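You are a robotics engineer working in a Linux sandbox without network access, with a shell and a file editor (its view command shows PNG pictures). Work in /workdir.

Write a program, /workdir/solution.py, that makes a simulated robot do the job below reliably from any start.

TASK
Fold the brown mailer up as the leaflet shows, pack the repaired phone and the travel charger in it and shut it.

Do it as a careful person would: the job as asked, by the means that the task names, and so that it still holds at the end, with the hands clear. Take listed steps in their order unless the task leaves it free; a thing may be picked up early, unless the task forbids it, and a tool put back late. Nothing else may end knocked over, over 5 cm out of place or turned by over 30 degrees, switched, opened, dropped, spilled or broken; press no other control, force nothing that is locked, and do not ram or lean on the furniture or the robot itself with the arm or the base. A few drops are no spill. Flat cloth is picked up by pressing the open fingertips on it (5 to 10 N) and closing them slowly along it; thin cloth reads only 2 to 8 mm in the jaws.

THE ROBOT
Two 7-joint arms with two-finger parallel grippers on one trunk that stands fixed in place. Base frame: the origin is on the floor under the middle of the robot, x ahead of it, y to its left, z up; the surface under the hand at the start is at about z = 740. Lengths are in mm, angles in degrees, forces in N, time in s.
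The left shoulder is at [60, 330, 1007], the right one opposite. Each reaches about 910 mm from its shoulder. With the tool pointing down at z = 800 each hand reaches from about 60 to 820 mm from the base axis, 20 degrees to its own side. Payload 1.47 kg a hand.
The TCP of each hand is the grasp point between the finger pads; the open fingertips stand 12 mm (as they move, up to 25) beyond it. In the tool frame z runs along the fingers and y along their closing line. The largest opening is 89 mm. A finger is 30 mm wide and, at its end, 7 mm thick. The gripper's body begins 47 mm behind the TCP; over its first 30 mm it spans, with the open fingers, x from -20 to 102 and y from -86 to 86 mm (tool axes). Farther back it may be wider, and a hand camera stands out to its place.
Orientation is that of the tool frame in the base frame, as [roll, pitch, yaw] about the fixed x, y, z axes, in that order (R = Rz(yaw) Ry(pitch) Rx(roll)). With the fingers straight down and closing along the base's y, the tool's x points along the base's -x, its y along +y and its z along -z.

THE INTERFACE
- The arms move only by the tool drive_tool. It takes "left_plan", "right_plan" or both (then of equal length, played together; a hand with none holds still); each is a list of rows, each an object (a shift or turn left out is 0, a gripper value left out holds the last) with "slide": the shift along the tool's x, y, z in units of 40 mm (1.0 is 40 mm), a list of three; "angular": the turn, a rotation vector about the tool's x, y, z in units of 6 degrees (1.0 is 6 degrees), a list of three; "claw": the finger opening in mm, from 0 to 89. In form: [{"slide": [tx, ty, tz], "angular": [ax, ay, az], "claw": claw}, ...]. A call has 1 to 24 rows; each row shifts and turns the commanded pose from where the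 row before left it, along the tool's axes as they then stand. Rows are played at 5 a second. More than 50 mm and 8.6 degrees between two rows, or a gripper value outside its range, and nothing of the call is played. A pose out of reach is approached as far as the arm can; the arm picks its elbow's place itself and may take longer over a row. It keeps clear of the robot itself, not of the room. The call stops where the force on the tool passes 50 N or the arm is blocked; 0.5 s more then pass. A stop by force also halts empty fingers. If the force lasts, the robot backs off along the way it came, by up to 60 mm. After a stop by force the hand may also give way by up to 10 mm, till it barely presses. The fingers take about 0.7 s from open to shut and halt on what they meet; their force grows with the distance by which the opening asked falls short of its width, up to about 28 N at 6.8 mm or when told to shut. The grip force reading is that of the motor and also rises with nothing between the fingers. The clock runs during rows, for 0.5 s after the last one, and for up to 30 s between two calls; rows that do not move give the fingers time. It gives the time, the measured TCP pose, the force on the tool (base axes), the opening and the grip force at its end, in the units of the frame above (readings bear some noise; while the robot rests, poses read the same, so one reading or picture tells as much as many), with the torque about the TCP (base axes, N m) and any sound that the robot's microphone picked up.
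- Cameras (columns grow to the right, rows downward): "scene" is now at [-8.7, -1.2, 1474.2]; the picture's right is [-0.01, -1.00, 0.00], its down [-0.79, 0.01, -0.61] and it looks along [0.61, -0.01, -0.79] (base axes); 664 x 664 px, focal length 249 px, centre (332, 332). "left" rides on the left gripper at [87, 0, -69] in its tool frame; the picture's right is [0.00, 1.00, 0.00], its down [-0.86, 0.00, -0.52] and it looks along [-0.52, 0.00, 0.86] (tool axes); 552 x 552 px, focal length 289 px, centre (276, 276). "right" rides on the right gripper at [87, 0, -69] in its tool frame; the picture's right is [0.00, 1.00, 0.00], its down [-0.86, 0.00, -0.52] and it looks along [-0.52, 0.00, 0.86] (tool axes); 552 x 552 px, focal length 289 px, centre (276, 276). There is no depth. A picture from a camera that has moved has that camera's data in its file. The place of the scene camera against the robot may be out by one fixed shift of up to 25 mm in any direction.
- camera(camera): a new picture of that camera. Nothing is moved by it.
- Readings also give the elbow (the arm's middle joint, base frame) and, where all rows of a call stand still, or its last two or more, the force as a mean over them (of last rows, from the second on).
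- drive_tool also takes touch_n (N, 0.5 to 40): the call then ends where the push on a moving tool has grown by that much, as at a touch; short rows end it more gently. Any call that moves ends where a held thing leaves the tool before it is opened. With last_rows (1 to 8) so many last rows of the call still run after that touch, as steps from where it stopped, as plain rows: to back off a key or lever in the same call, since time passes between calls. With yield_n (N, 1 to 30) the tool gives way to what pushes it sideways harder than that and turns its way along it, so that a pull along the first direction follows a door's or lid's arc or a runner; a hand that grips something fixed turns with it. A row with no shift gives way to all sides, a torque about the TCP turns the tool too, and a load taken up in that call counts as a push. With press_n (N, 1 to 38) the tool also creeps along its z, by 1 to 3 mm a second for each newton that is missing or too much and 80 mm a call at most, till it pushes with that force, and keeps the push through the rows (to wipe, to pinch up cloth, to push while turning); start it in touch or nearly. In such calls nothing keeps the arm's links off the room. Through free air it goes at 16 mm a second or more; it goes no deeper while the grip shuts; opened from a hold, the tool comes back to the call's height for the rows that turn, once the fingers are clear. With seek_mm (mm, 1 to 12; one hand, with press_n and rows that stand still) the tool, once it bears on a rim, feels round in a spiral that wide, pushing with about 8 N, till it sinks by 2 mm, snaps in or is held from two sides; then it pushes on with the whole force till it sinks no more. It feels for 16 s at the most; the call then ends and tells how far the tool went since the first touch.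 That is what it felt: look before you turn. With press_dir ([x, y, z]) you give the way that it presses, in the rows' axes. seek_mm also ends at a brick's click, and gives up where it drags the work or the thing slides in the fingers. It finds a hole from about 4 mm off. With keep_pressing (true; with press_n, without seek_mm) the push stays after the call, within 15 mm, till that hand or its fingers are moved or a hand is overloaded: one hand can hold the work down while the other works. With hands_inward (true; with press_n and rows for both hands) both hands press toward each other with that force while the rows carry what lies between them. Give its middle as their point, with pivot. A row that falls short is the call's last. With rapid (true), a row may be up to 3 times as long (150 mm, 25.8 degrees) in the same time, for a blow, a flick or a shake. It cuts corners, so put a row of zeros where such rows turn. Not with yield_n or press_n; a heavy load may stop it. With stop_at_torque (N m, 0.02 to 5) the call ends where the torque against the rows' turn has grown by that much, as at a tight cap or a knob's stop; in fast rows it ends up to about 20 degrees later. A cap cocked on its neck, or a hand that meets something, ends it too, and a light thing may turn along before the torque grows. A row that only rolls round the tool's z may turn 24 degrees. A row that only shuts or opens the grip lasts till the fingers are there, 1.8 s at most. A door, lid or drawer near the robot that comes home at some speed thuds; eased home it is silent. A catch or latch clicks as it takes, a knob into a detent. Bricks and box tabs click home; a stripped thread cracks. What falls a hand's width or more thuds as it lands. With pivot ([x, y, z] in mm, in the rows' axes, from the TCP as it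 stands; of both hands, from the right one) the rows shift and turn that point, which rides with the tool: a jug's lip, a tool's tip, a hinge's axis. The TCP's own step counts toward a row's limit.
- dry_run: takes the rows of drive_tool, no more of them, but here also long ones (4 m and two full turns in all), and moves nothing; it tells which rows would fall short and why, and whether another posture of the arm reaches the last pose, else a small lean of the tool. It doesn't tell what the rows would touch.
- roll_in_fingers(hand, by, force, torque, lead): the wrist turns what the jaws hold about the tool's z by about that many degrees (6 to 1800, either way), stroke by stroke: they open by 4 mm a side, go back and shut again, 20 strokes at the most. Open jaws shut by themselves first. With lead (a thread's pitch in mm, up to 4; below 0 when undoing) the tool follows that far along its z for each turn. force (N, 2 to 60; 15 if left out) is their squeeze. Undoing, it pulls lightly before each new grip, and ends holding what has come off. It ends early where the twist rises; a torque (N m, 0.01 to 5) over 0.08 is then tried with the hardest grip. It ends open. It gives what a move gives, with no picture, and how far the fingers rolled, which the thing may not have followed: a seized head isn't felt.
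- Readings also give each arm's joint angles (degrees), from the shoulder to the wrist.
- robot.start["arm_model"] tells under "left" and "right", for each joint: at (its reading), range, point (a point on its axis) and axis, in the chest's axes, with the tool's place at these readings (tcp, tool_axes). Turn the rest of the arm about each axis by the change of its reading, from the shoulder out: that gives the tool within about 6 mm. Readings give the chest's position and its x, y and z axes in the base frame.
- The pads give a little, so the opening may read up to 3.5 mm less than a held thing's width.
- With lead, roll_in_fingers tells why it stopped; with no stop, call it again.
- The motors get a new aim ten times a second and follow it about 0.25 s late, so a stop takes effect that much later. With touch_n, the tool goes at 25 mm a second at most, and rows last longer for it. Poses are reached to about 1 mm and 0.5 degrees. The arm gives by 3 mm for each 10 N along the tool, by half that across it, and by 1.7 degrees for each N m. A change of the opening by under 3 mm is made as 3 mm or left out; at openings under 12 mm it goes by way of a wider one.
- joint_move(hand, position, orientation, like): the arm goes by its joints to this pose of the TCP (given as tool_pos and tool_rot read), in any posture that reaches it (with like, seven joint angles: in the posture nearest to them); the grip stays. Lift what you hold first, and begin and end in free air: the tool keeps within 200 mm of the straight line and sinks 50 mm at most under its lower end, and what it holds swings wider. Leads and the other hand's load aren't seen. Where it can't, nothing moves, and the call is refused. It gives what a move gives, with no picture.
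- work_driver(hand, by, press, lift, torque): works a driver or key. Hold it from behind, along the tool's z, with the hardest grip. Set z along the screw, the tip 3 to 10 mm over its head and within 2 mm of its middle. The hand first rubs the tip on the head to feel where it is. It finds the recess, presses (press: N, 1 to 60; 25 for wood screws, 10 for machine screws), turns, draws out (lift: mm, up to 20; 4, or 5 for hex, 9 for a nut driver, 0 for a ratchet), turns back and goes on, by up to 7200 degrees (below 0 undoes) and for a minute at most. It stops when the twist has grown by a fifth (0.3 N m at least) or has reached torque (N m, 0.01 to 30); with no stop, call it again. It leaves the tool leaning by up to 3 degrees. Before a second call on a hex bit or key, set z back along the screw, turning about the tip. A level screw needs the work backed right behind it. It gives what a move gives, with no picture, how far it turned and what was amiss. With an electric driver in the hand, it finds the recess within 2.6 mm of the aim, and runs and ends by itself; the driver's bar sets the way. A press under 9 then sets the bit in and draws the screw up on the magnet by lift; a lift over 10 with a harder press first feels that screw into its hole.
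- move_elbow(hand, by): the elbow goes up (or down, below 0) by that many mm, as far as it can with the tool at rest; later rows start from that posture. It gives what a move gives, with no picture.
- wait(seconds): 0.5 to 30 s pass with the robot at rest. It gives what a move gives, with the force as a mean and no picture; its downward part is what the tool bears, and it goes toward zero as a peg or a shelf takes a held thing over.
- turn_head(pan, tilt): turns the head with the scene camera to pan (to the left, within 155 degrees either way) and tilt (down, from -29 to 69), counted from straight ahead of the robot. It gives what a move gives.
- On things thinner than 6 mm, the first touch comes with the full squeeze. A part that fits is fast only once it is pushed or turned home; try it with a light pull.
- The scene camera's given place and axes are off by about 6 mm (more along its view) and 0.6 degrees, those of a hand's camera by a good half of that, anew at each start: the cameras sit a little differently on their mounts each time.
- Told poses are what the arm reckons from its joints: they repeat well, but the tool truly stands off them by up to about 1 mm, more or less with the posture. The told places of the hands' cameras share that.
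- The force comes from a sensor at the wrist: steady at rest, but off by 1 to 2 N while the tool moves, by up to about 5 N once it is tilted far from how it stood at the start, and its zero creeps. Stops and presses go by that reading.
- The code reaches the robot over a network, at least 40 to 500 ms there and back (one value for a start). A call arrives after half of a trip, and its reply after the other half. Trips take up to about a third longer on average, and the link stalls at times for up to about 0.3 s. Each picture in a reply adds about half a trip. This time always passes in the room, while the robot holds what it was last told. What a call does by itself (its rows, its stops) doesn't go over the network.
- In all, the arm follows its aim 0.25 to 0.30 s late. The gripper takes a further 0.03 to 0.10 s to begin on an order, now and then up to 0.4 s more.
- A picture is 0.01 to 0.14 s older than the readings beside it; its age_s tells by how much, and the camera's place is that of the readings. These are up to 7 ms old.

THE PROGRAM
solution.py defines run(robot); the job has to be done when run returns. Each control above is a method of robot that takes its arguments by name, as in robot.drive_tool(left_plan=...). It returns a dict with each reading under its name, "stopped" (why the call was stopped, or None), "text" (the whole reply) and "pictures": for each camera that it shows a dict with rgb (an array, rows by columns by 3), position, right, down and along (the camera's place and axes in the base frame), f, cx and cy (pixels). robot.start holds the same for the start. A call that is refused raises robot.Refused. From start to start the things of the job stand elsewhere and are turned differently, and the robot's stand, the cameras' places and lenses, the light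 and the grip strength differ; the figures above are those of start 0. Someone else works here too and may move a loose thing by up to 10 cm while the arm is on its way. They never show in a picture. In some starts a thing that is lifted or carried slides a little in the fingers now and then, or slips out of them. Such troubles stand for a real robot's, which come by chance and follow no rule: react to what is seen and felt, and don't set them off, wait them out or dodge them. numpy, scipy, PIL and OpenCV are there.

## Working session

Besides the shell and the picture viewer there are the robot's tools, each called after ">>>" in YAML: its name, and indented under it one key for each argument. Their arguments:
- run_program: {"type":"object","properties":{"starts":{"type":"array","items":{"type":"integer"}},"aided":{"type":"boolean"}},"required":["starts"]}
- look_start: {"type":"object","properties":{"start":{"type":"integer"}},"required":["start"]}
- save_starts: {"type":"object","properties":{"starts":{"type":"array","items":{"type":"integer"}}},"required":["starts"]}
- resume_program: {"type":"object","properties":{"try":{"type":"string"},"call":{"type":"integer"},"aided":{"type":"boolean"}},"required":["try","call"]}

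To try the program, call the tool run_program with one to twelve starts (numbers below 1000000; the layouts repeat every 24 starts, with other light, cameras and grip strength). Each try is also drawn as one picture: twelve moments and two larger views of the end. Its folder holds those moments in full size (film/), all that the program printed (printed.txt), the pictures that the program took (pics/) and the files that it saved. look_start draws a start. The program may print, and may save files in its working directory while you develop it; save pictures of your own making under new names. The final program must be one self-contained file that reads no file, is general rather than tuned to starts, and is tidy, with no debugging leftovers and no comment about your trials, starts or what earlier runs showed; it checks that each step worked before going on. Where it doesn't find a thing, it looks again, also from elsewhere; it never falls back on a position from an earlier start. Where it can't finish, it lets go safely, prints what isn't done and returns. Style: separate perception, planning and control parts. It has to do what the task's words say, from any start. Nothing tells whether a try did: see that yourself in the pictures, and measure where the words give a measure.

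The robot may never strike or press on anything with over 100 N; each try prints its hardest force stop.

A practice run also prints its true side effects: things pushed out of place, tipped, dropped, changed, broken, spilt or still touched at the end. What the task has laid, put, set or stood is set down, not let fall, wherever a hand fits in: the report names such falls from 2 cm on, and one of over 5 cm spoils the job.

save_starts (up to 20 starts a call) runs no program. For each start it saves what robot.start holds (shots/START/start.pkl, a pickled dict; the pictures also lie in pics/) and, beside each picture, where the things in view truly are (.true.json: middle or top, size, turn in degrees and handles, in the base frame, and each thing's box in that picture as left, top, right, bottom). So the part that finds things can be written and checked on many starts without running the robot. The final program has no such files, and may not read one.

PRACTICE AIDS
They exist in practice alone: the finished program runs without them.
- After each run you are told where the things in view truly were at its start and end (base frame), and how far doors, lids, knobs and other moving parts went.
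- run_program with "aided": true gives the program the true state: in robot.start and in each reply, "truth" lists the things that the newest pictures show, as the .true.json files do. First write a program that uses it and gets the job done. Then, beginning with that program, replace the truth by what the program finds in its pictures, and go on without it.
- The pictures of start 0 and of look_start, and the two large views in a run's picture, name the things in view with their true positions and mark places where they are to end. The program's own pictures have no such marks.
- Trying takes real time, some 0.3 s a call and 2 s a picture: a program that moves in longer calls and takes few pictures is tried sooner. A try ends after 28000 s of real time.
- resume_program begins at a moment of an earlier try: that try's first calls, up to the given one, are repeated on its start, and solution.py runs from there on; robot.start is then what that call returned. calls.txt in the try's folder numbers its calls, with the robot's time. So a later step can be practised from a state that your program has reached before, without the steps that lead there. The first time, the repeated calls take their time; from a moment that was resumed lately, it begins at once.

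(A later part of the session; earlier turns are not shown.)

```bash
cd /workdir; cat src/p1_model.py src/p3_plan.py
```

```text
"""Folds the brown mailer as its leaflet shows, packs the phone and the charger, and shuts it.

Lengths are in mm, angles in degrees, forces in N. The mailer's frame has its origin on the bench
under the middle of the base, y toward the lid and x toward the right side wall.
"""
import re
from collections import namedtuple
from contextlib import contextmanager, suppress
from copy import copy
from functools import partial
from itertools import cycle, islice, permutations, product

import cv2
import numpy as np
from scipy.spatial.transform import Rotation


class Trouble(Exception):
    """Something did not go as planned; the step may be tried again."""


# ======================================================================== geometry

def vec(*values):
    return np.array(values, float)


def unit(v):
    return v / np.linalg.norm(v, axis=-1, keepdims=True)


def rot(axis, degrees):
    axis = np.eye(3)['xyz'.index(axis)] if isinstance(axis, str) else unit(vec(*axis))
    cross = np.array([[0, -axis[2], axis[1]], [axis[2], 0, -axis[0]], [-axis[1], axis[0], 0]])
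    angle = np.radians(degrees)
    return np.eye(3) + np.sin(angle) * cross + (1 - np.cos(angle)) * cross @ cross


def turn_between(a, b):
    """The rotation vector, in degrees about the axes a, that leads to the axes b."""
    return np.degrees(Rotation.from_matrix(a.T @ b).as_rotvec())


def heading(degrees):
    return rot('z', degrees)[:, 0]


def wrap(degrees, period=360):
    return (degrees + period / 2) % period - period / 2


def ramp(x, xs, ys):
    return float(np.interp(x, xs, ys))


def span(first, last, step):
    """Evenly spaced values from first to last, both included, at most step apart."""
    return np.linspace(first, last, int(np.ceil(abs(last - first) / step)) + 1)


def rectangle(x0, x1, y0, y1):
    return [(x0, y0), (x1, y0), (x1, y1), (x0, y1)]


def within(points, outline, margin=0):
    """Which points lie in a convex outline, or less than the margin outside it."""
    corners = np.array(outline, float)
    sides = unit(np.roll(corners, -1, 0) - corners)
    offsets = points[..., None, :2] - corners
    left = sides[:, 0] * offsets[..., 1] - sides[:, 1] * offsets[..., 0]
    return (left >= -margin).all(-1) | (left <= margin).all(-1)


BENCH = 740.0
UP = vec(0, 0, 1)


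class Frame:
    """A place (x, y, yaw) on the bench. A flipped frame mirrors x, so that one plan serves both hands."""

    def __init__(self, place, flipped=False):
        sign = -1 if flipped else 1
        self.origin = vec(place[0], place[1], BENCH)
        self.axes = rot('z', place[2]) @ np.diag([sign, 1, 1])
        self.jaws = np.diag([1, sign, 1])

    def point_out(self, point):
        return self.origin + point @ self.axes.T

    def point_in(self, point):
        return (point - self.origin) @ self.axes

    def pose_out(self, point, axes):
        return self.point_out(point), self.axes @ axes @ self.jaws

    def pose_in(self, point, axes):
        return self.point_in(point), self.axes.T @ axes @ self.jaws


WORLD = Frame((0, 0, 0))


# ======================================================================== models

CARD = 2.7
SIDES = {'right': 1, 'left': -1}
Panel = namedtuple('Panel', 'parent hinge axis outline')


def mailer_panels():
    """The panels of the flat blank, each with the crease that joins it to its parent."""
    panels = {
        'base': Panel(None, None, None, rectangle(-98.3, 98.3, -56.5, 56.5)),
        'front': Panel('base', (0, -56.5), (-1, 0), rectangle(-95, 95, -117, -56.5)),
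        'back': Panel('base', (0, 56.5), (1, 0), rectangle(-95, 95, 56.5, 117.4)),
        'lid': Panel('back', (0, 117.4), (1, 0), rectangle(-87, 87, 117.4, 227.2)),
        'tuck': Panel('lid', (0, 227.2), (1, 0), [(-82, 227.2), (82, 227.2), (82, 263), (75, 277), (60, 282),
                                                  (-60, 282), (-75, 277), (-82, 263)]),
    }
    ear = [(95, 59.5), (147, 59.5), (147, 99.5), (124, 113.4), (95, 114.8)]
    for side, sign in SIDES.items():
        for name, parent, outline in (
                ('front ear', 'front', [(x, -y) for x, y in ear]),
                ('back ear', 'back', ear),
                ('outer', 'base', rectangle(98.3, 159.3, -58, 58)),
                ('top', f'{side} outer', rectangle(159.3, 166.1, -54, 54)),
                ('inner', f'{side} top', [(166.1, -54), (226.8, -51.3), (226.8, 51.3), (166.1, 54)]),
                ('wing', 'lid', [(87, 120), (105, 126), (126, 144), (138.5, 168), (138.5, 202.5), (87, 220)])):
            outline = [(sign * x, y) for x, y in outline]
            panels[f'{side} {name}'] = Panel(parent, (outline[0][0], 0), (0, -sign), outline)
    return panels


PANELS = mailer_panels()


def panel_poses(folds):
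    """Each panel's middle plane in the mailer's frame, for the given fold angles."""
    poses = {'base': (np.eye(3), UP * CARD / 2)}
    for name, panel in PANELS.items():
        if panel.parent:
            axes, origin = poses[panel.parent]
            turn, hinge = rot((*panel.axis, 0), folds.get(name, 0)), vec(*panel.hinge, 0)
            poses[name] = axes @ turn, origin + axes @ (hinge - turn @ hinge)
    return poses


# The mailer's state: its place (x, y, yaw) and the angles of its folds.
Mailer = namedtuple('Mailer', 'place folds')

# A thing to pack: its size, the axis by which it is held in the mailer, and its seat (x, y, yaw) there.
Thing = namedtuple('Thing', 'name size held_across seat')
PHONE = Thing('phone', (49, 114, 16), 0, (-22.5, -1, 90))
CHARGER = Thing('charger', (38, 52, 20), 1, (59, -1, 0))
STICKER = rectangle(-15.2, 15.2, 17.4, 34.2)

WIDE = 89


def finger_reach(width):
    """How far the fingertips stand beyond the TCP; they swing on 55 mm links."""
    return np.sqrt(55 ** 2 - (width / 2 - 9) ** 2) - 29.7


def shut_fingers():
    """Points on the surface of the shut fingers, from the middle of their tips, in tool axes."""
    profile = [(0, 0), (6.5, 0), (7, -11), (13, -11), (13, -43)]
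    rim = np.vstack([np.linspace(a, b, 14) for a, b in zip(profile, profile[1:])])
    return np.array([(x, sign * y, z) for x in span(-15, 15, 4) for sign in (1, -1) for y, z in rim])


SHUT_FINGERS = shut_fingers()


def damped_step(jacobian, error):
    step = jacobian.T @ np.linalg.solve(jacobian @ jacobian.T + 0.002 * np.eye(len(error)), error)
    return np.degrees(step) / max(1, 2 * np.abs(step).max())


class Arm:
    """The kinematics of one arm, from the robot's own description of it."""

    def __init__(self, start, name):
        model, chest = start['arm_model'][name], np.array(start['chest position'])
        self.outward = -SIDES[name]
        self.home = np.array(model['at'])
        self.low, self.high = np.array(model['range']).T
        self.points, self.axes = np.array(model['point']) + chest, unit(np.array(model['axis']))
        self.tool = np.array(model['tcp']) + chest, np.array(model['tool_axes']).T
        self.shoulder = self.points[0]

    def forward(self, joints):
        """The TCP, the tool's axes, and each joint's point and axis."""
        turn, shift, points, axes = np.eye(3), np.zeros(3), [], []
        for point, axis, angle in zip(self.points, self.axes, joints - self.home):
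            points.append(turn @ point + shift)
            axes.append(turn @ axis)
            step = rot(axis, angle)
            shift, turn = shift + turn @ (point - step @ point), turn @ step
        return turn @ self.tool[0] + shift, turn @ self.tool[1], np.array(points), np.array(axes)

    def solve(self, pose, joints, swing):
        """Joints near the given ones for a pose, with the elbow swung outward by that angle; or None."""
        for _ in range(40):
            tcp, tool_axes, points, axes = self.forward(joints)
            line = points[5] - points[0]
            normal = rot(line, -self.outward * swing) @ unit(np.cross(line, UP))
            error = np.r_[(pose[0] - tcp) / 200, Rotation.from_matrix(pose[1] @ tool_axes.T).as_rotvec(),
                          (points[0] - points[3]) @ normal / 300]
            if np.linalg.norm(error) < 5e-3:
                return joints
            elbow = np.r_[np.cross(axes[:3], points[3] - points[:3]) @ normal / 300, np.zeros(4)]
            jacobian = np.r_[np.cross(axes, tcp - points).T / 200, axes.T, [elbow]]
            joints = joints + damped_step(jacobian, error)
        return None

    def follow(self, poses, swing):
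        """The joints for each of the poses in turn, or None if one is out of reach."""
        point, axes = poses[0]
        wrist = point - 200 * axes[:, 2] - self.shoulder
        twist = 75 * np.sign(swing)
        joints = vec(-self.outward * np.degrees(np.arctan2(wrist[1], wrist[0])) - twist, 6 + swing, twist,
                     132, -swing, 57, 0)
        _, now, _, joint_axes = self.forward(joints)
        joints[6] = (np.degrees(np.arctan2(axes[:, 0] @ now[:, 1], axes[:, 0] @ now[:, 0]))
                     * np.sign(joint_axes[6] @ now[:, 2]))
        path = []
        for pose in poses:
            joints = self.solve(pose, joints, swing)
            if joints is None:
                return None
            path.append(joints)
        path = np.array(path)
        return path - 360 * np.round((path.max(0) + path.min(0) - self.low - self.high) / 720)

    def passage(self, joints, goal):
        """Postures between two, such that the tool neither sinks, tilts nor swings sideways on the way."""
        count = int(np.abs((goal - joints) / (30, 30, 30, 30, 40, 40, 80)).max()) + 1
        stops, weights = np.linspace(joints, goal, count + 1), vec(0.0001, 0.005, 0.005, 1, 1, 1)
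        ends = [np.r_[tcp, axes[:, 2]] for tcp, axes, _, _ in map(self.forward, (joints, goal))]
        line = np.linspace(*ends, count + 1)
        for _, i in product(range(10), range(1, count)):
            stops[i] = (stops[i - 1] + stops[i + 1]) / 2
            for _ in range(2):
                tcp, tool_axes, points, axes = self.forward(stops[i])
                jacobian = np.c_[np.cross(axes, tcp - points), np.cross(axes, tool_axes[:, 2])] * weights
                step = damped_step(jacobian.T, (line[i] - np.r_[tcp, tool_axes[:, 2]]) * weights)
                stops[i] = np.clip(stops[i] + step, self.low + 4, self.high - 4)
        return stops[1:-1]

    def postures(self, poses, swings):
        """(cost, first joints) for the postures that follow all the poses, the most comfortable first."""
        found = []
        for swing in swings:
            path = self.follow(poses, swing)
            margin = -1 if path is None else np.minimum(path - self.low, self.high - path).min()
            if margin > 0:
                cost = 4 * max(0, 32 - margin) + 0.4 * abs(swing - 20) + 2 * max(0, 26 - path[:, 5].min())
                found.append((cost, path[0]))
        return sorted(found, key=lambda posture: posture[0])


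# ======================================================================== planning
# Plans for the mailer are for the right hand, in the mailer's frame; the left hand takes them mirrored.

class Aim(namedtuple('Aim', 'point axes width pad', defaults=(0, 0))):
    """A pose of the hand, given by its fingertips: their middle (pad 0) or the edge of one pad (1 or -1)."""

    def moved(self, x=0, y=0, z=0):
        return self._replace(point=self.point + vec(x, y, z))

    def drawn_back(self, distance):
        return self._replace(point=self.point - self.axes[:, 2] * distance)

    def opened(self, width):
        """The same pose of the TCP with another opening."""
        shift = fingertip(width, self.pad) - fingertip(self.width, self.pad)
        return self._replace(point=self.point + self.axes @ shift, width=width)

    def turned(self, turn, pivot):
        return self._replace(point=pivot + turn @ (self.point - pivot), axes=turn @ self.axes)

    def aside(self, y=-10, z=160):
        """The same attitude at the place beside the mailer where the arm is free to change its posture."""
        return self._replace(point=vec(260, y, z))


def fingertip(width, pad):
    return vec(0, pad * width / 2, finger_reach(width))


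def tool(toward, lean, camera):
    """Axes of a hand that leans from upright toward an azimuth, with its camera on the given side."""
    z = -rot(heading(toward + 90), lean) @ UP
    camera = vec(*camera)
    x = unit(camera - z * (camera @ z))
    return np.stack([x, np.cross(z, x), z], 1)


OUTWARD, INWARD, FORWARD, REARWARD = (1, 0, 0), (-1, 0, 0), (0, -1, 0), (0, 1, 0)


def arc(hinge, radius, angle, outward):
    return vec(*hinge) + radius * (np.cos(np.radians(angle)) * vec(*outward) + np.sin(np.radians(angle)) * UP)


def against(folds, name, spot, axes, gap=0):
    """The aim at which the shut fingers just touch a panel's outer face, near a spot of the flat blank."""
    panel_axes, origin = panel_poses(folds)[name]
    point = origin + panel_axes @ vec(*spot, 0)
    fingers = (point + SHUT_FINGERS @ axes.T - origin) @ panel_axes
    depth = fingers[within(fingers, PANELS[name].outline), 2].max()
    return Aim(point - panel_axes[:, 2] * (depth + CARD / 2 + gap), axes)


WALLS_UP = {'front': 84, 'back': 84}
TRAY = {'front': 89, 'back': 89}
REST = Aim(vec(390, -90, 220), tool(0, 0, REARWARD), WIDE)
LOOK_LOW = Aim(vec(120, -40, 190), tool(0, 15, FORWARD), WIDE)
LOOK_HIGH = Aim(vec(130, -10, 270), tool(0, 15, FORWARD), WIDE)
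LOOK_WIDE = Aim(vec(200, -60, 300), tool(0, 25, FORWARD), WIDE)
CALIBRATION = [Aim(vec(110, -50, 210), tool(0, 15, FORWARD), WIDE),
               Aim(vec(40, 20, 200), tool(0, 0, OUTWARD), WIDE),
               Aim(vec(60, 110, 200), tool(0, 10, heading(60)), WIDE)]
HOLD_BACK = Aim(vec(20, 90, CARD), tool(90, 24, REARWARD), WIDE)
HOLD_FRONT_OF_BASE = Aim(vec(20, -22, CARD), tool(-90, 15, FORWARD), WIDE)
HOLD_BACK_OF_BASE = Aim(vec(50, 12, CARD), tool(0, 0, FORWARD), WIDE)
HOLD_FLAP = Aim(vec(195, 0, CARD), tool(0, 20, OUTWARD), WIDE)
HOLD_BASE = Aim(vec(40, -3, CARD), tool(0, 20, OUTWARD))
HOLD_RIM = Aim(vec(94.5, -5, 70), tool(0, 85, FORWARD))
PINCH_FRONT = Aim(vec(40, -56.5, 28), tool(0, 15, OUTWARD))
PINCH_SIDE = Aim(vec(95, -10, 25), tool(0, 0, FORWARD))


def front_edge(x):
    """One open finger just outside the flat front wall's edge."""
    return Aim(vec(x, -117, 0), tool(-90, 6, OUTWARD), 50, 1)


def under_lid(angle):
    """Raising the back wall from under the far end of the lid."""
    return Aim(arc((63, 56.5, CARD / 2), 188, angle, REARWARD),
               tool(4, ramp(angle, (5, 140), (60, 45)), (0, ramp(angle, (5, 50), (-0.3, 0)), 1)))


def on_front(angle):
    axes = rot('x', ramp(angle, (35, 70, 110), (12, 10, 0))) @ tool(0, 5, heading(8))
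    return against({'front': angle}, 'front', (66, -105), axes)


def on_ear(wall, angle, gap=0):
    if wall == 'back':
        axes = tool(ramp(angle, (30, 130), (0, -20)), ramp(angle, (60, 140), (48, 35)),
                    (ramp(angle, (30, 130), (0.15, -0.15)), -1, 0))
    else:
        axes = tool(0, 30, (0.15, -1, 0))
    name = f'right {wall} ear'
    return against({**WALLS_UP, name: angle}, name, (133, 82 if wall == 'back' else -82), axes, gap)


def on_lid_corner(back, lid, x=70):
    """Holding the lid's lower corner from the side, for these angles of the back wall and the lid."""
    return Aim(arc((x, 56.5, CARD / 2), 82, back, REARWARD), rot('x', back + lid - 90) @ tool(0, 86, UP))


def under_flap(angle):
    axes = tool(0, ramp(angle, (20, 90), (48, 28)), FORWARD) @ rot('z', ramp(angle, (30, 80), (25, 0)))
    spot = ramp(angle, (25, 90), (208, 202)), ramp(angle, (15, 80), (-30, -10))
    return against({'right outer': angle, 'right top': ramp(angle, (20, 90), (4, 10))}, 'right inner', spot, axes)


def rolling():
    """The inner finger takes the flap over and down into the tray, while the outer one backs the wall."""
    return [Aim(vec(x, -10, z), tool(0, lean, FORWARD), width, 1) for x, z, lean, width in (
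        (88, 98, 26, 0), (76, 91, 24, 20), (66, 80, 22, 42), (62, 71, 20, 48), (61, 63, 18, 48), (60, 52, 10, 47),
        (60, 40, 3, 46), (61, 30, 0, 44))]


def squeezing():
    """The fingers close on the rolled wall, down by its tabs."""
    return [Aim(vec(x, -10, z), tool(0, 0, FORWARD), width, 1) for x, z, width in (
        (66, 20, 36), (72, 12, 29), (77, 10, 24), (81, 10, 20), (85, 11, 16), (89, 12, 12), (91.5, 13, 8))]


def rolled(side):
    """The folds of a side once its tabs have clicked home."""
    return {f'{side} {name}': angle
            for name, angle in (('front ear', 90), ('back ear', 90), ('outer', 90), ('top', 80), ('inner', 99))}


def on_wing(angle, gap=0):
    lid = ramp(angle, (0, 15, 70, 110, 150), (3, 9, 5, 1, -3))
    axes = tool(ramp(angle, (0, 150), (10, -10)), 70, FORWARD)
    return against({**TRAY, 'lid': lid, 'right wing': angle}, 'right wing', (128, 178), axes, gap)


LID_CREASE = vec(0, 57, 62.2)
LID_LENGTH = 109.8


def on_tuck(lid, tuck):
    """Holding the tuck flap by its faces; both angles are from upright, toward the front."""
    crease = LID_CREASE + rot('x', lid) @ UP * LID_LENGTH
    return Aim(crease + rot('x', tuck) @ vec(10, 0, 24), rot('x', tuck) @ tool(0, 12, INWARD))


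def shutting(lid):
    """The rear finger brings the lid down, while the front one bends the tuck flap in behind the front wall."""
    along = ramp(lid, (-45, 0, 32, 42, 54), (92, 88, 95, 95, 74))
    lean = ramp(lid, (-45, 0, 32, 42, 54, 70, 90), (-15, -8, -4, 0, 12, 24, 20))
    axes = rot('x', lean) @ tool(0, 0, INWARD)
    end = LID_CREASE + rot('x', lid) @ vec(10, CARD / 2, LID_LENGTH)
    down = axes[:, 2] if lid < lean else -rot('x', lid) @ UP
    return Aim(end + down * (LID_LENGTH - along), axes, ramp(lid, (33, 42, 71, 77), (WIDE, 38, 38, 66)), 1)


# Plans for moving things about are in the base frame, with heights counted from the bench.

STATION = vec(450, 0, -90)
TURNING_SPOT = vec(25, 110)
MIDDLE = vec(0, 45, 0)
DRAG_SPOTS = (((190, 0), (-190, 0)), ((0, 205), (0, -88)), ((135, 0), (-190, 0)), ((190, 0), (-135, 0)))


def station_behind(edge):
    """Where the mailer is folded: between the arms, with room for a finger between it and the bench's edge."""
    return vec(np.clip(edge + 155, STATION[0], STATION[0] + 24), *STATION[1:])


def calibration_place(place):
    """A place near the blank, as near as both hands reach, for the views that calibrate the cameras."""
    return place_around(np.clip(middle_of(place), (440, -200), (530, 200)), STATION[2])


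def middle_of(place):
    return Frame(place).point_out(MIDDLE)[:2]


def place_around(middle, yaw):
    return vec(*(middle - (rot('z', yaw) @ MIDDLE)[:2]), yaw)


def between(place, goal, part):
    return place_around(middle_of(place) + (middle_of(goal) - middle_of(place)) * part,
                        place[2] + (goal[2] - place[2]) * part)


def next_place(place, station):
    """Where the blank goes next on its way to the station; a large turn is made where there is room for it."""
    turn = wrap(station[2] - place[2])
    spot, near = (station[:2] + TURNING_SPOT, 60) if abs(turn) > 30 else (middle_of(station), 150)
    return place_around(spot, place[2] + turn * (np.linalg.norm(middle_of(place) - spot) < near))


def dragging(place, goal, spot):
    """A fingertip presses on a spot of the blank and goes further than it, since the card lags behind."""
    return [Aim(Frame(between(place, goal, part)).point_out(vec(*spot, CARD - BENCH)), tool(0, 0, (1, 0, 0)))
            for part in np.linspace(-0.14, 1.14, 17)]


def drag_ways(place, station):
    """The aims of each hand for the next stroke: one hand slides the blank, and it takes both to turn it."""
    goal = next_place(place, station)
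    if goal[2] == place[2]:
        return {'left' if place[1] > 0 else 'right': dragging(place, goal, (0, 0))}
    for turn in range(66, 0, -6):
        end = place_around(middle_of(goal), place[2] + np.clip(goal[2] - place[2], -turn, turn))
        for pair in DRAG_SPOTS:
            for right, left in permutations([dragging(place, end, spot) for spot in pair]):
                if all(b.point[1] - a.point[1] > 160 and min(a.point[0], b.point[0]) > station[0] - 135
                       for a, b in zip(right, left)):
                    return {'right': right, 'left': left}
    return {'right': dragging(place, place + vec(60, 0, 0), (0, 0))}


def route_cover(place, station):
    """Points that the blank passes over on its way to the station."""
    rim = np.vstack([np.linspace(a, b, 4) for panel in PANELS.values()
                     for a, b in zip(panel.outline, np.roll(panel.outline, -1, 0))])
    rim, places = np.c_[rim, np.zeros(len(rim))], [place]
    for _ in range(3):
        places += [between(places[-1], next_place(places[-1], station), part) for part in np.linspace(0, 1, 16)]
    return np.vstack([Frame(place).point_out(rim)[:, :2] for place in places])


def distances_to(thing, place, points):
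    """How far points lie outside a thing's outline."""
    offsets = np.abs((points - place[:2]) @ rot('z', place[2])[:2, :2]) - np.array(thing.size[:2]) / 2
    return np.linalg.norm(np.maximum(offsets, 0), axis=-1)


def outline_of(thing, place):
    half = np.array(thing.size[:2]) / 2
    grid = np.stack(np.meshgrid(span(-half[0], half[0], 8), span(-half[1], half[1], 8)), -1).reshape(-1, 2)
    return place[:2] + grid @ rot('z', place[2])[:2, :2].T


def parking_spots(thing, place, taken, arm):
    """Places for a thing that lie clear of the taken points and in easy reach, the nearest first."""
    spots = [vec(x, arm.outward * y, yaw)
             for x in span(340, 700, 15) for y in span(0, 390, 15) for yaw in (place[2], 90)]
    spots = [spot for spot in spots if 330 < np.linalg.norm(spot[:2] - arm.shoulder[:2]) < 620]
    spots.sort(key=lambda spot: np.linalg.norm(spot[:2] - place[:2]) + abs(spot[1])
               + 0.5 * abs(wrap(spot[2] - place[2], 180)))
    return (spot for spot in spots if distances_to(thing, spot, taken).min() > 38)


def seat_in(mailer, thing, side):
    """Where a thing belongs in the mailer, with the charger toward that side."""
    x, y, yaw = thing.seat
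    return vec(*Frame(mailer.place).point_out(vec(x * side, y, 0))[:2], mailer.place[2] + yaw)


def in_tray(mailer, place):
    return within(Frame(mailer.place).point_in(vec(*place[:2], BENCH)), PANELS['base'].outline)


def grasps(thing, place, lean, packing):
    """Ways to take a thing from above; for packing it is held high, and across the mailer."""
    for across in (thing.held_across,) if packing or thing.size[1] > WIDE - 20 else (0, 1):
        for camera in place[2] + 90 * across + vec(90, 270):
            height = (8 if packing else 4) + 15 * abs(np.sin(np.radians(lean)))
            yield Aim(vec(*place[:2], height), tool(camera, lean, heading(camera)), thing.size[across])


def carried(aim, place, goal):
    """The aim that goes with a held thing from one place to another."""
    return aim.turned(rot('z', goal[2] - place[2]), vec(*place[:2], 0)).moved(*(goal[:2] - place[:2]))


LOW, OVER_THE_RIM = 30, 80


def carry_way(place, goal, mailer=None):
    """Places and heights that end above the goal. Into the mailer they lead over a side wall, clear of the lid."""
    height, over = LOW, []
    if mailer and in_tray(mailer, place):
        height = OVER_THE_RIM
    elif mailer:
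        frame = Frame(mailer.place)
        side = np.sign(frame.point_in(vec(*place[:2], BENCH))[0])
        beside = vec(*frame.point_out(vec(215 * side, -5, 0))[:2], goal[2])
        goal, over = beside, [(beside, OVER_THE_RIM), (goal, OVER_THE_RIM)]
    return [(place + (goal - place) * part, height) for part in (0, 0.33, 0.67, 1)] + over


def room_for(aim, obstacles):
    """How far the hand at an aim stays from the nearest of the points, and how far ahead it reaches."""
    tcp = WORLD.point_out(aim.point - aim.axes @ fingertip(aim.width, aim.pad))
    balls = hand_spheres(tcp, aim.axes, aim.width, own=False)
    gaps = np.linalg.norm(obstacles[:, None] - balls[:, :3], axis=-1) - balls[:, 3]
    return gaps.min(initial=100), (balls[:, 0] + balls[:, 3]).max()
```

```bash
cd /workdir; cat src/p4_control.py
```

```text
# ======================================================================== control

GIVE = 0.55  # mm that the arm gives for each newton
SWINGS, CARRY_SWINGS = (0, 20, 40, 55, 70), (0, 30, 55)  # how far the elbow may swing outward


class Slipped(Trouble):
    """What the hand carried has left it."""


class Link:
    """The line to the robot, with its latest readings."""

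    def __init__(self, robot):
        self.robot, self.readings, self.clicks = robot, robot.start, 0

    def call(self, name, **arguments):
        try:
            reply = getattr(self.robot, name)(**arguments)
        except self.robot.Refused as refusal:
            raise Trouble(f'{name} was refused: {refusal}') from None
        if 'left_tool_pos' in reply:
            self.readings = reply
        self.clicks += sum(line.count('click') for line in reply['text'].splitlines() if 'heard' in line)
        return reply

    def wait(self, seconds):
        self.call('wait', seconds=seconds)

    def picture(self, camera):
        return self.call('camera', camera=camera)['pictures'][camera]


class Hand:
    """One hand. Aims, shifts and forces are in its present frame."""

    def __init__(self, link, name):
        self.link, self.name = link, name
        self.frame = self.home = Frame(STATION, flipped=name == 'left')
        self.arm = Arm(link.robot.start, name)
        self.width, self.zero, self.command = self.opening(), np.zeros(3), self.pose()
        self.hold, self.pinching = None, False

    @contextmanager
    def working_in(self, frame):
        before, self.frame = self.frame, frame
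        try:
            yield
        finally:
            self.frame = before

    def reading(self, name):
        return np.array(self.link.readings[f'{self.name}_{name}'])

    def pose(self):
        return self.reading('tool_pos'), Rotation.from_euler('xyz', self.reading('tool_rot'), degrees=True).as_matrix()

    def opening(self):
        return float(self.reading('grip_width'))

    def force(self):
        """The force that the work puts on the tool."""
        return (self.reading('contact_force') - self.zero) @ self.frame.axes

    def place(self, pad=0, commanded=False):
        """Where the hand is, or is told to be, as an aim."""
        tcp, axes = self.frame.pose_in(*(self.command if commanded else self.pose()))
        width = self.width if commanded else self.opening()
        return Aim(tcp + axes @ fingertip(width, pad), axes, width, pad)

    def settle(self):
        """In free air: takes the present pose as the commanded one and the present force as none."""
        self.command, self.zero = self.pose(), self.reading('contact_force')

    def resync(self, loaded=True):
        """Works out the commanded pose after a call that ended by itself."""
        (tcp, axes), load = self.pose(), self.reading('contact_force') - self.zero
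        self.command = tcp - (GIVE * load if loaded and np.linalg.norm(load) > 2.5 else 0), axes

    def target(self, aim):
        return self.frame.pose_out(aim.point - aim.axes @ fingertip(aim.width, aim.pad), aim.axes)

    def row(self, tcp, axes, width):
        """The row that leads toward a pose; the commanded pose follows it."""
        here, now = self.command
        slide, turn = (tcp - here) @ now, turn_between(now, axes)
        slide *= min(1, 49 / (np.linalg.norm(slide) + 1e-9))
        turn *= min(1, (23 if np.abs(turn[:2]).max() < 1e-3 else 8.5) / (np.linalg.norm(turn) + 1e-9))
        row = {'slide': (slide / 40).tolist(), 'angular': (turn / 6).tolist()}
        if width != self.width:
            row['claw'] = self.width = float(width)
        self.command = here + now @ slide, now @ Rotation.from_rotvec(np.radians(turn)).as_matrix()
        return row

    def go(self, aims, step=40, turn=8, touch=None, carrying=False):
        """Moves through the aims, in rows of at most step and turn. True if a touch ended the move."""
        stops, (here, now) = [], self.command
        for aim in aims:
            tcp, axes = self.target(aim)
            spin = turn_between(now, axes)
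            count = int(np.ceil(max(np.linalg.norm(tcp - here) / step, np.linalg.norm(spin) / turn, 1)))
            stops += [(here + (tcp - here) * part, now @ Rotation.from_rotvec(np.radians(spin * part)).as_matrix(),
                       aim.width) for part in np.arange(1, count + 1) / count]
            here, now = tcp, axes
        for _ in range(40):
            if not stops:
                return False
            plan = {f'{self.name}_plan': [self.row(*stop) for stop in stops[:24]]}
            reply = self.link.call('drive_tool', **plan, **({'touch_n': touch} if touch else {}))
            stopped = reply['stopped']
            if stopped and 'left the tool' in stopped:
                self.resync(loaded=False)
                if carrying:
                    raise Slipped('the load slipped from the fingers')
                stops = stops[max(0, int(re.search(r'row (\d+)|$', stopped).group(1) or 1) - 1):]
            elif stopped or 'out of reach' in reply['text']:
                self.resync(loaded='now the measured' not in (stopped or ''))
                if touch and stopped and 'as was asked' in stopped:
                    return True
                short = re.search(r'.*out of reach.*|$', reply['text']).group()
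                raise Trouble(f'the {self.name} hand was stopped: {stopped or short}')
            else:
                stops = stops[24:]
        raise Trouble(f'the {self.name} hand does not get on')

    def shift(self, offset, **how):
        aim = self.place(commanded=True)
        return self.go([aim.moved(*offset)], **how)

    def grip(self, width):
        """Sets the opening with the TCP at rest, and gives the opening reached."""
        self.link.call('drive_tool', **{f'{self.name}_plan': [{'claw': float(width)}]})
        self.width = width
        return self.opening()

    def push(self, force, rounds=3, tolerance=2):
        """Shifts the hand till it pushes with this force."""
        for _ in range(rounds):
            missing = vec(*force) + self.force()
            if np.abs(missing).max() < tolerance:
                break
            self.shift(missing * 0.5, step=6)

    def ease(self):
        self.push((0, 0, 0))
        self.resync()

    def keep_pressing(self, force):
        down = -self.command[1][2]
        self.link.call('drive_tool', **{f'{self.name}_plan': [{}] * 2}, press_n=force, keep_pressing=True,
                       press_dir=down.tolist())
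        self.resync()

    def swing_to(self, pose, joints):
        """One move by the joints. True if it got there."""
        try:
            reply = self.link.call('joint_move', hand=self.name, position=pose[0].tolist(), like=joints.tolist(),
                                   orientation=Rotation.from_matrix(pose[1]).as_euler('xyz', degrees=True).tolist())
        except Trouble:
            return False
        self.settle()
        return not reply['stopped']

    def enter(self, aims, swings=SWINGS):
        """Goes by the joints to the first aim, in a posture that suits all of them."""
        poses = [self.target(aim) for aim in aims]
        if aims[0].width != self.width:
            self.grip(aims[0].width)
        for _, joints in self.arm.postures(poses, swings):
            for stop in self.arm.passage(self.reading('joint angles'), joints):
                self.swing_to(self.arm.forward(stop), stop)
            if self.swing_to(poses[0], joints):
                return
        raise Trouble(f'the {self.name} arm does not get into a posture for its next move')

    def touch_down(self, aim, by=(), above=10, below=9):
        """Comes down on an aim, by way of others, till it touches, and gives the height at which it did."""
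        self.go([*by, aim.moved(z=above)])
        self.settle()
        if not self.go([aim.moved(z=-below)], step=4, touch=2):
            raise Trouble(f'the {self.name} hand felt nothing where it came down')
        return self.place(aim.pad).point[2]

    def press(self, aim, force):
        """Holds the work down at an aim, and keeps doing so while the other hand works."""
        above = aim._replace(point=vec(*aim.point[:2], 110))
        self.enter([aim.aside(), above, aim])
        self.touch_down(aim, by=[above])
        self.push(force, rounds=4)
        self.keep_pressing(-force[2])
        self.hold = aim

    def pinch(self, aim, width, later=(), swings=SWINGS, aside=(-10, 160)):
        """Takes card by its faces, coming along the fingers with that opening."""
        around = aim.opened(width)
        self.enter([around.aside(*aside), around.drawn_back(100), around, *later], swings)
        self.go([around.drawn_back(100), around.drawn_back(45)])
        self.settle()
        self.hold, self.pinching = aim, True
        if self.go([around], touch=6):
            raise Trouble(f'the {self.name} fingers met the edge of the card')
        self.grip(15)
        if self.grip(0) < 0.6:
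            raise Trouble(f'the {self.name} fingers found no card')

    def withdraw(self):
        """Eases off, lets go, and leaves for the place beside the mailer: along the fingers, or up from a press."""
        pressing = self.hold and not self.pinching
        if self.hold:
            self.ease()
        if self.pinching:
            self.grip(min(WIDE, round(self.opening()) + 26))
        self.hold, self.pinching = None, False
        with self.working_in(self.home):
            aim = self.place(commanded=True)
            if aim.point[0] < 235 or aim.point[2] < 140:
                back = aim.drawn_back(80) if aim.point[2] < 140 and not pressing else aim
                x, y, z = back.point
                self.go([back._replace(point=vec(*point)) for point in (
                    (x, y, z), (x, y, max(z, 115)), (max(x, 260), y, max(z, 150)),
                    (max(x, 260), np.clip(y, -50, 20), max(z, 150)))])

    def rest(self):
        """Goes out of the head camera's view of the bench."""
        with self.working_in(self.home):
            if np.linalg.norm(self.place().point - REST.point) > 25:
                self.enter([REST.opened(self.width)], swings=(30, 55))


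def drag_along(link, ways, force):
    """The hands press down at the first of their aims, in the base frame, and go through the others in step."""
    plans = {}
    for hand, aims in ways.items():
        with hand.working_in(WORLD):
            hand.enter([aims[0].moved(z=100)] + aims[::4], CARRY_SWINGS)
            hand.touch_down(aims[0])
            hand.command = hand.target(aims[0])
            plans[f'{hand.name}_plan'] = [hand.row(*hand.target(aim), aim.width) for aim in aims[:1] * 5 + aims]
    link.call('drive_tool', **plans, press_n=force, touch_n=force + 18)
    for hand in ways:
        hand.resync()
        hand.shift((0, 0, 160))
```

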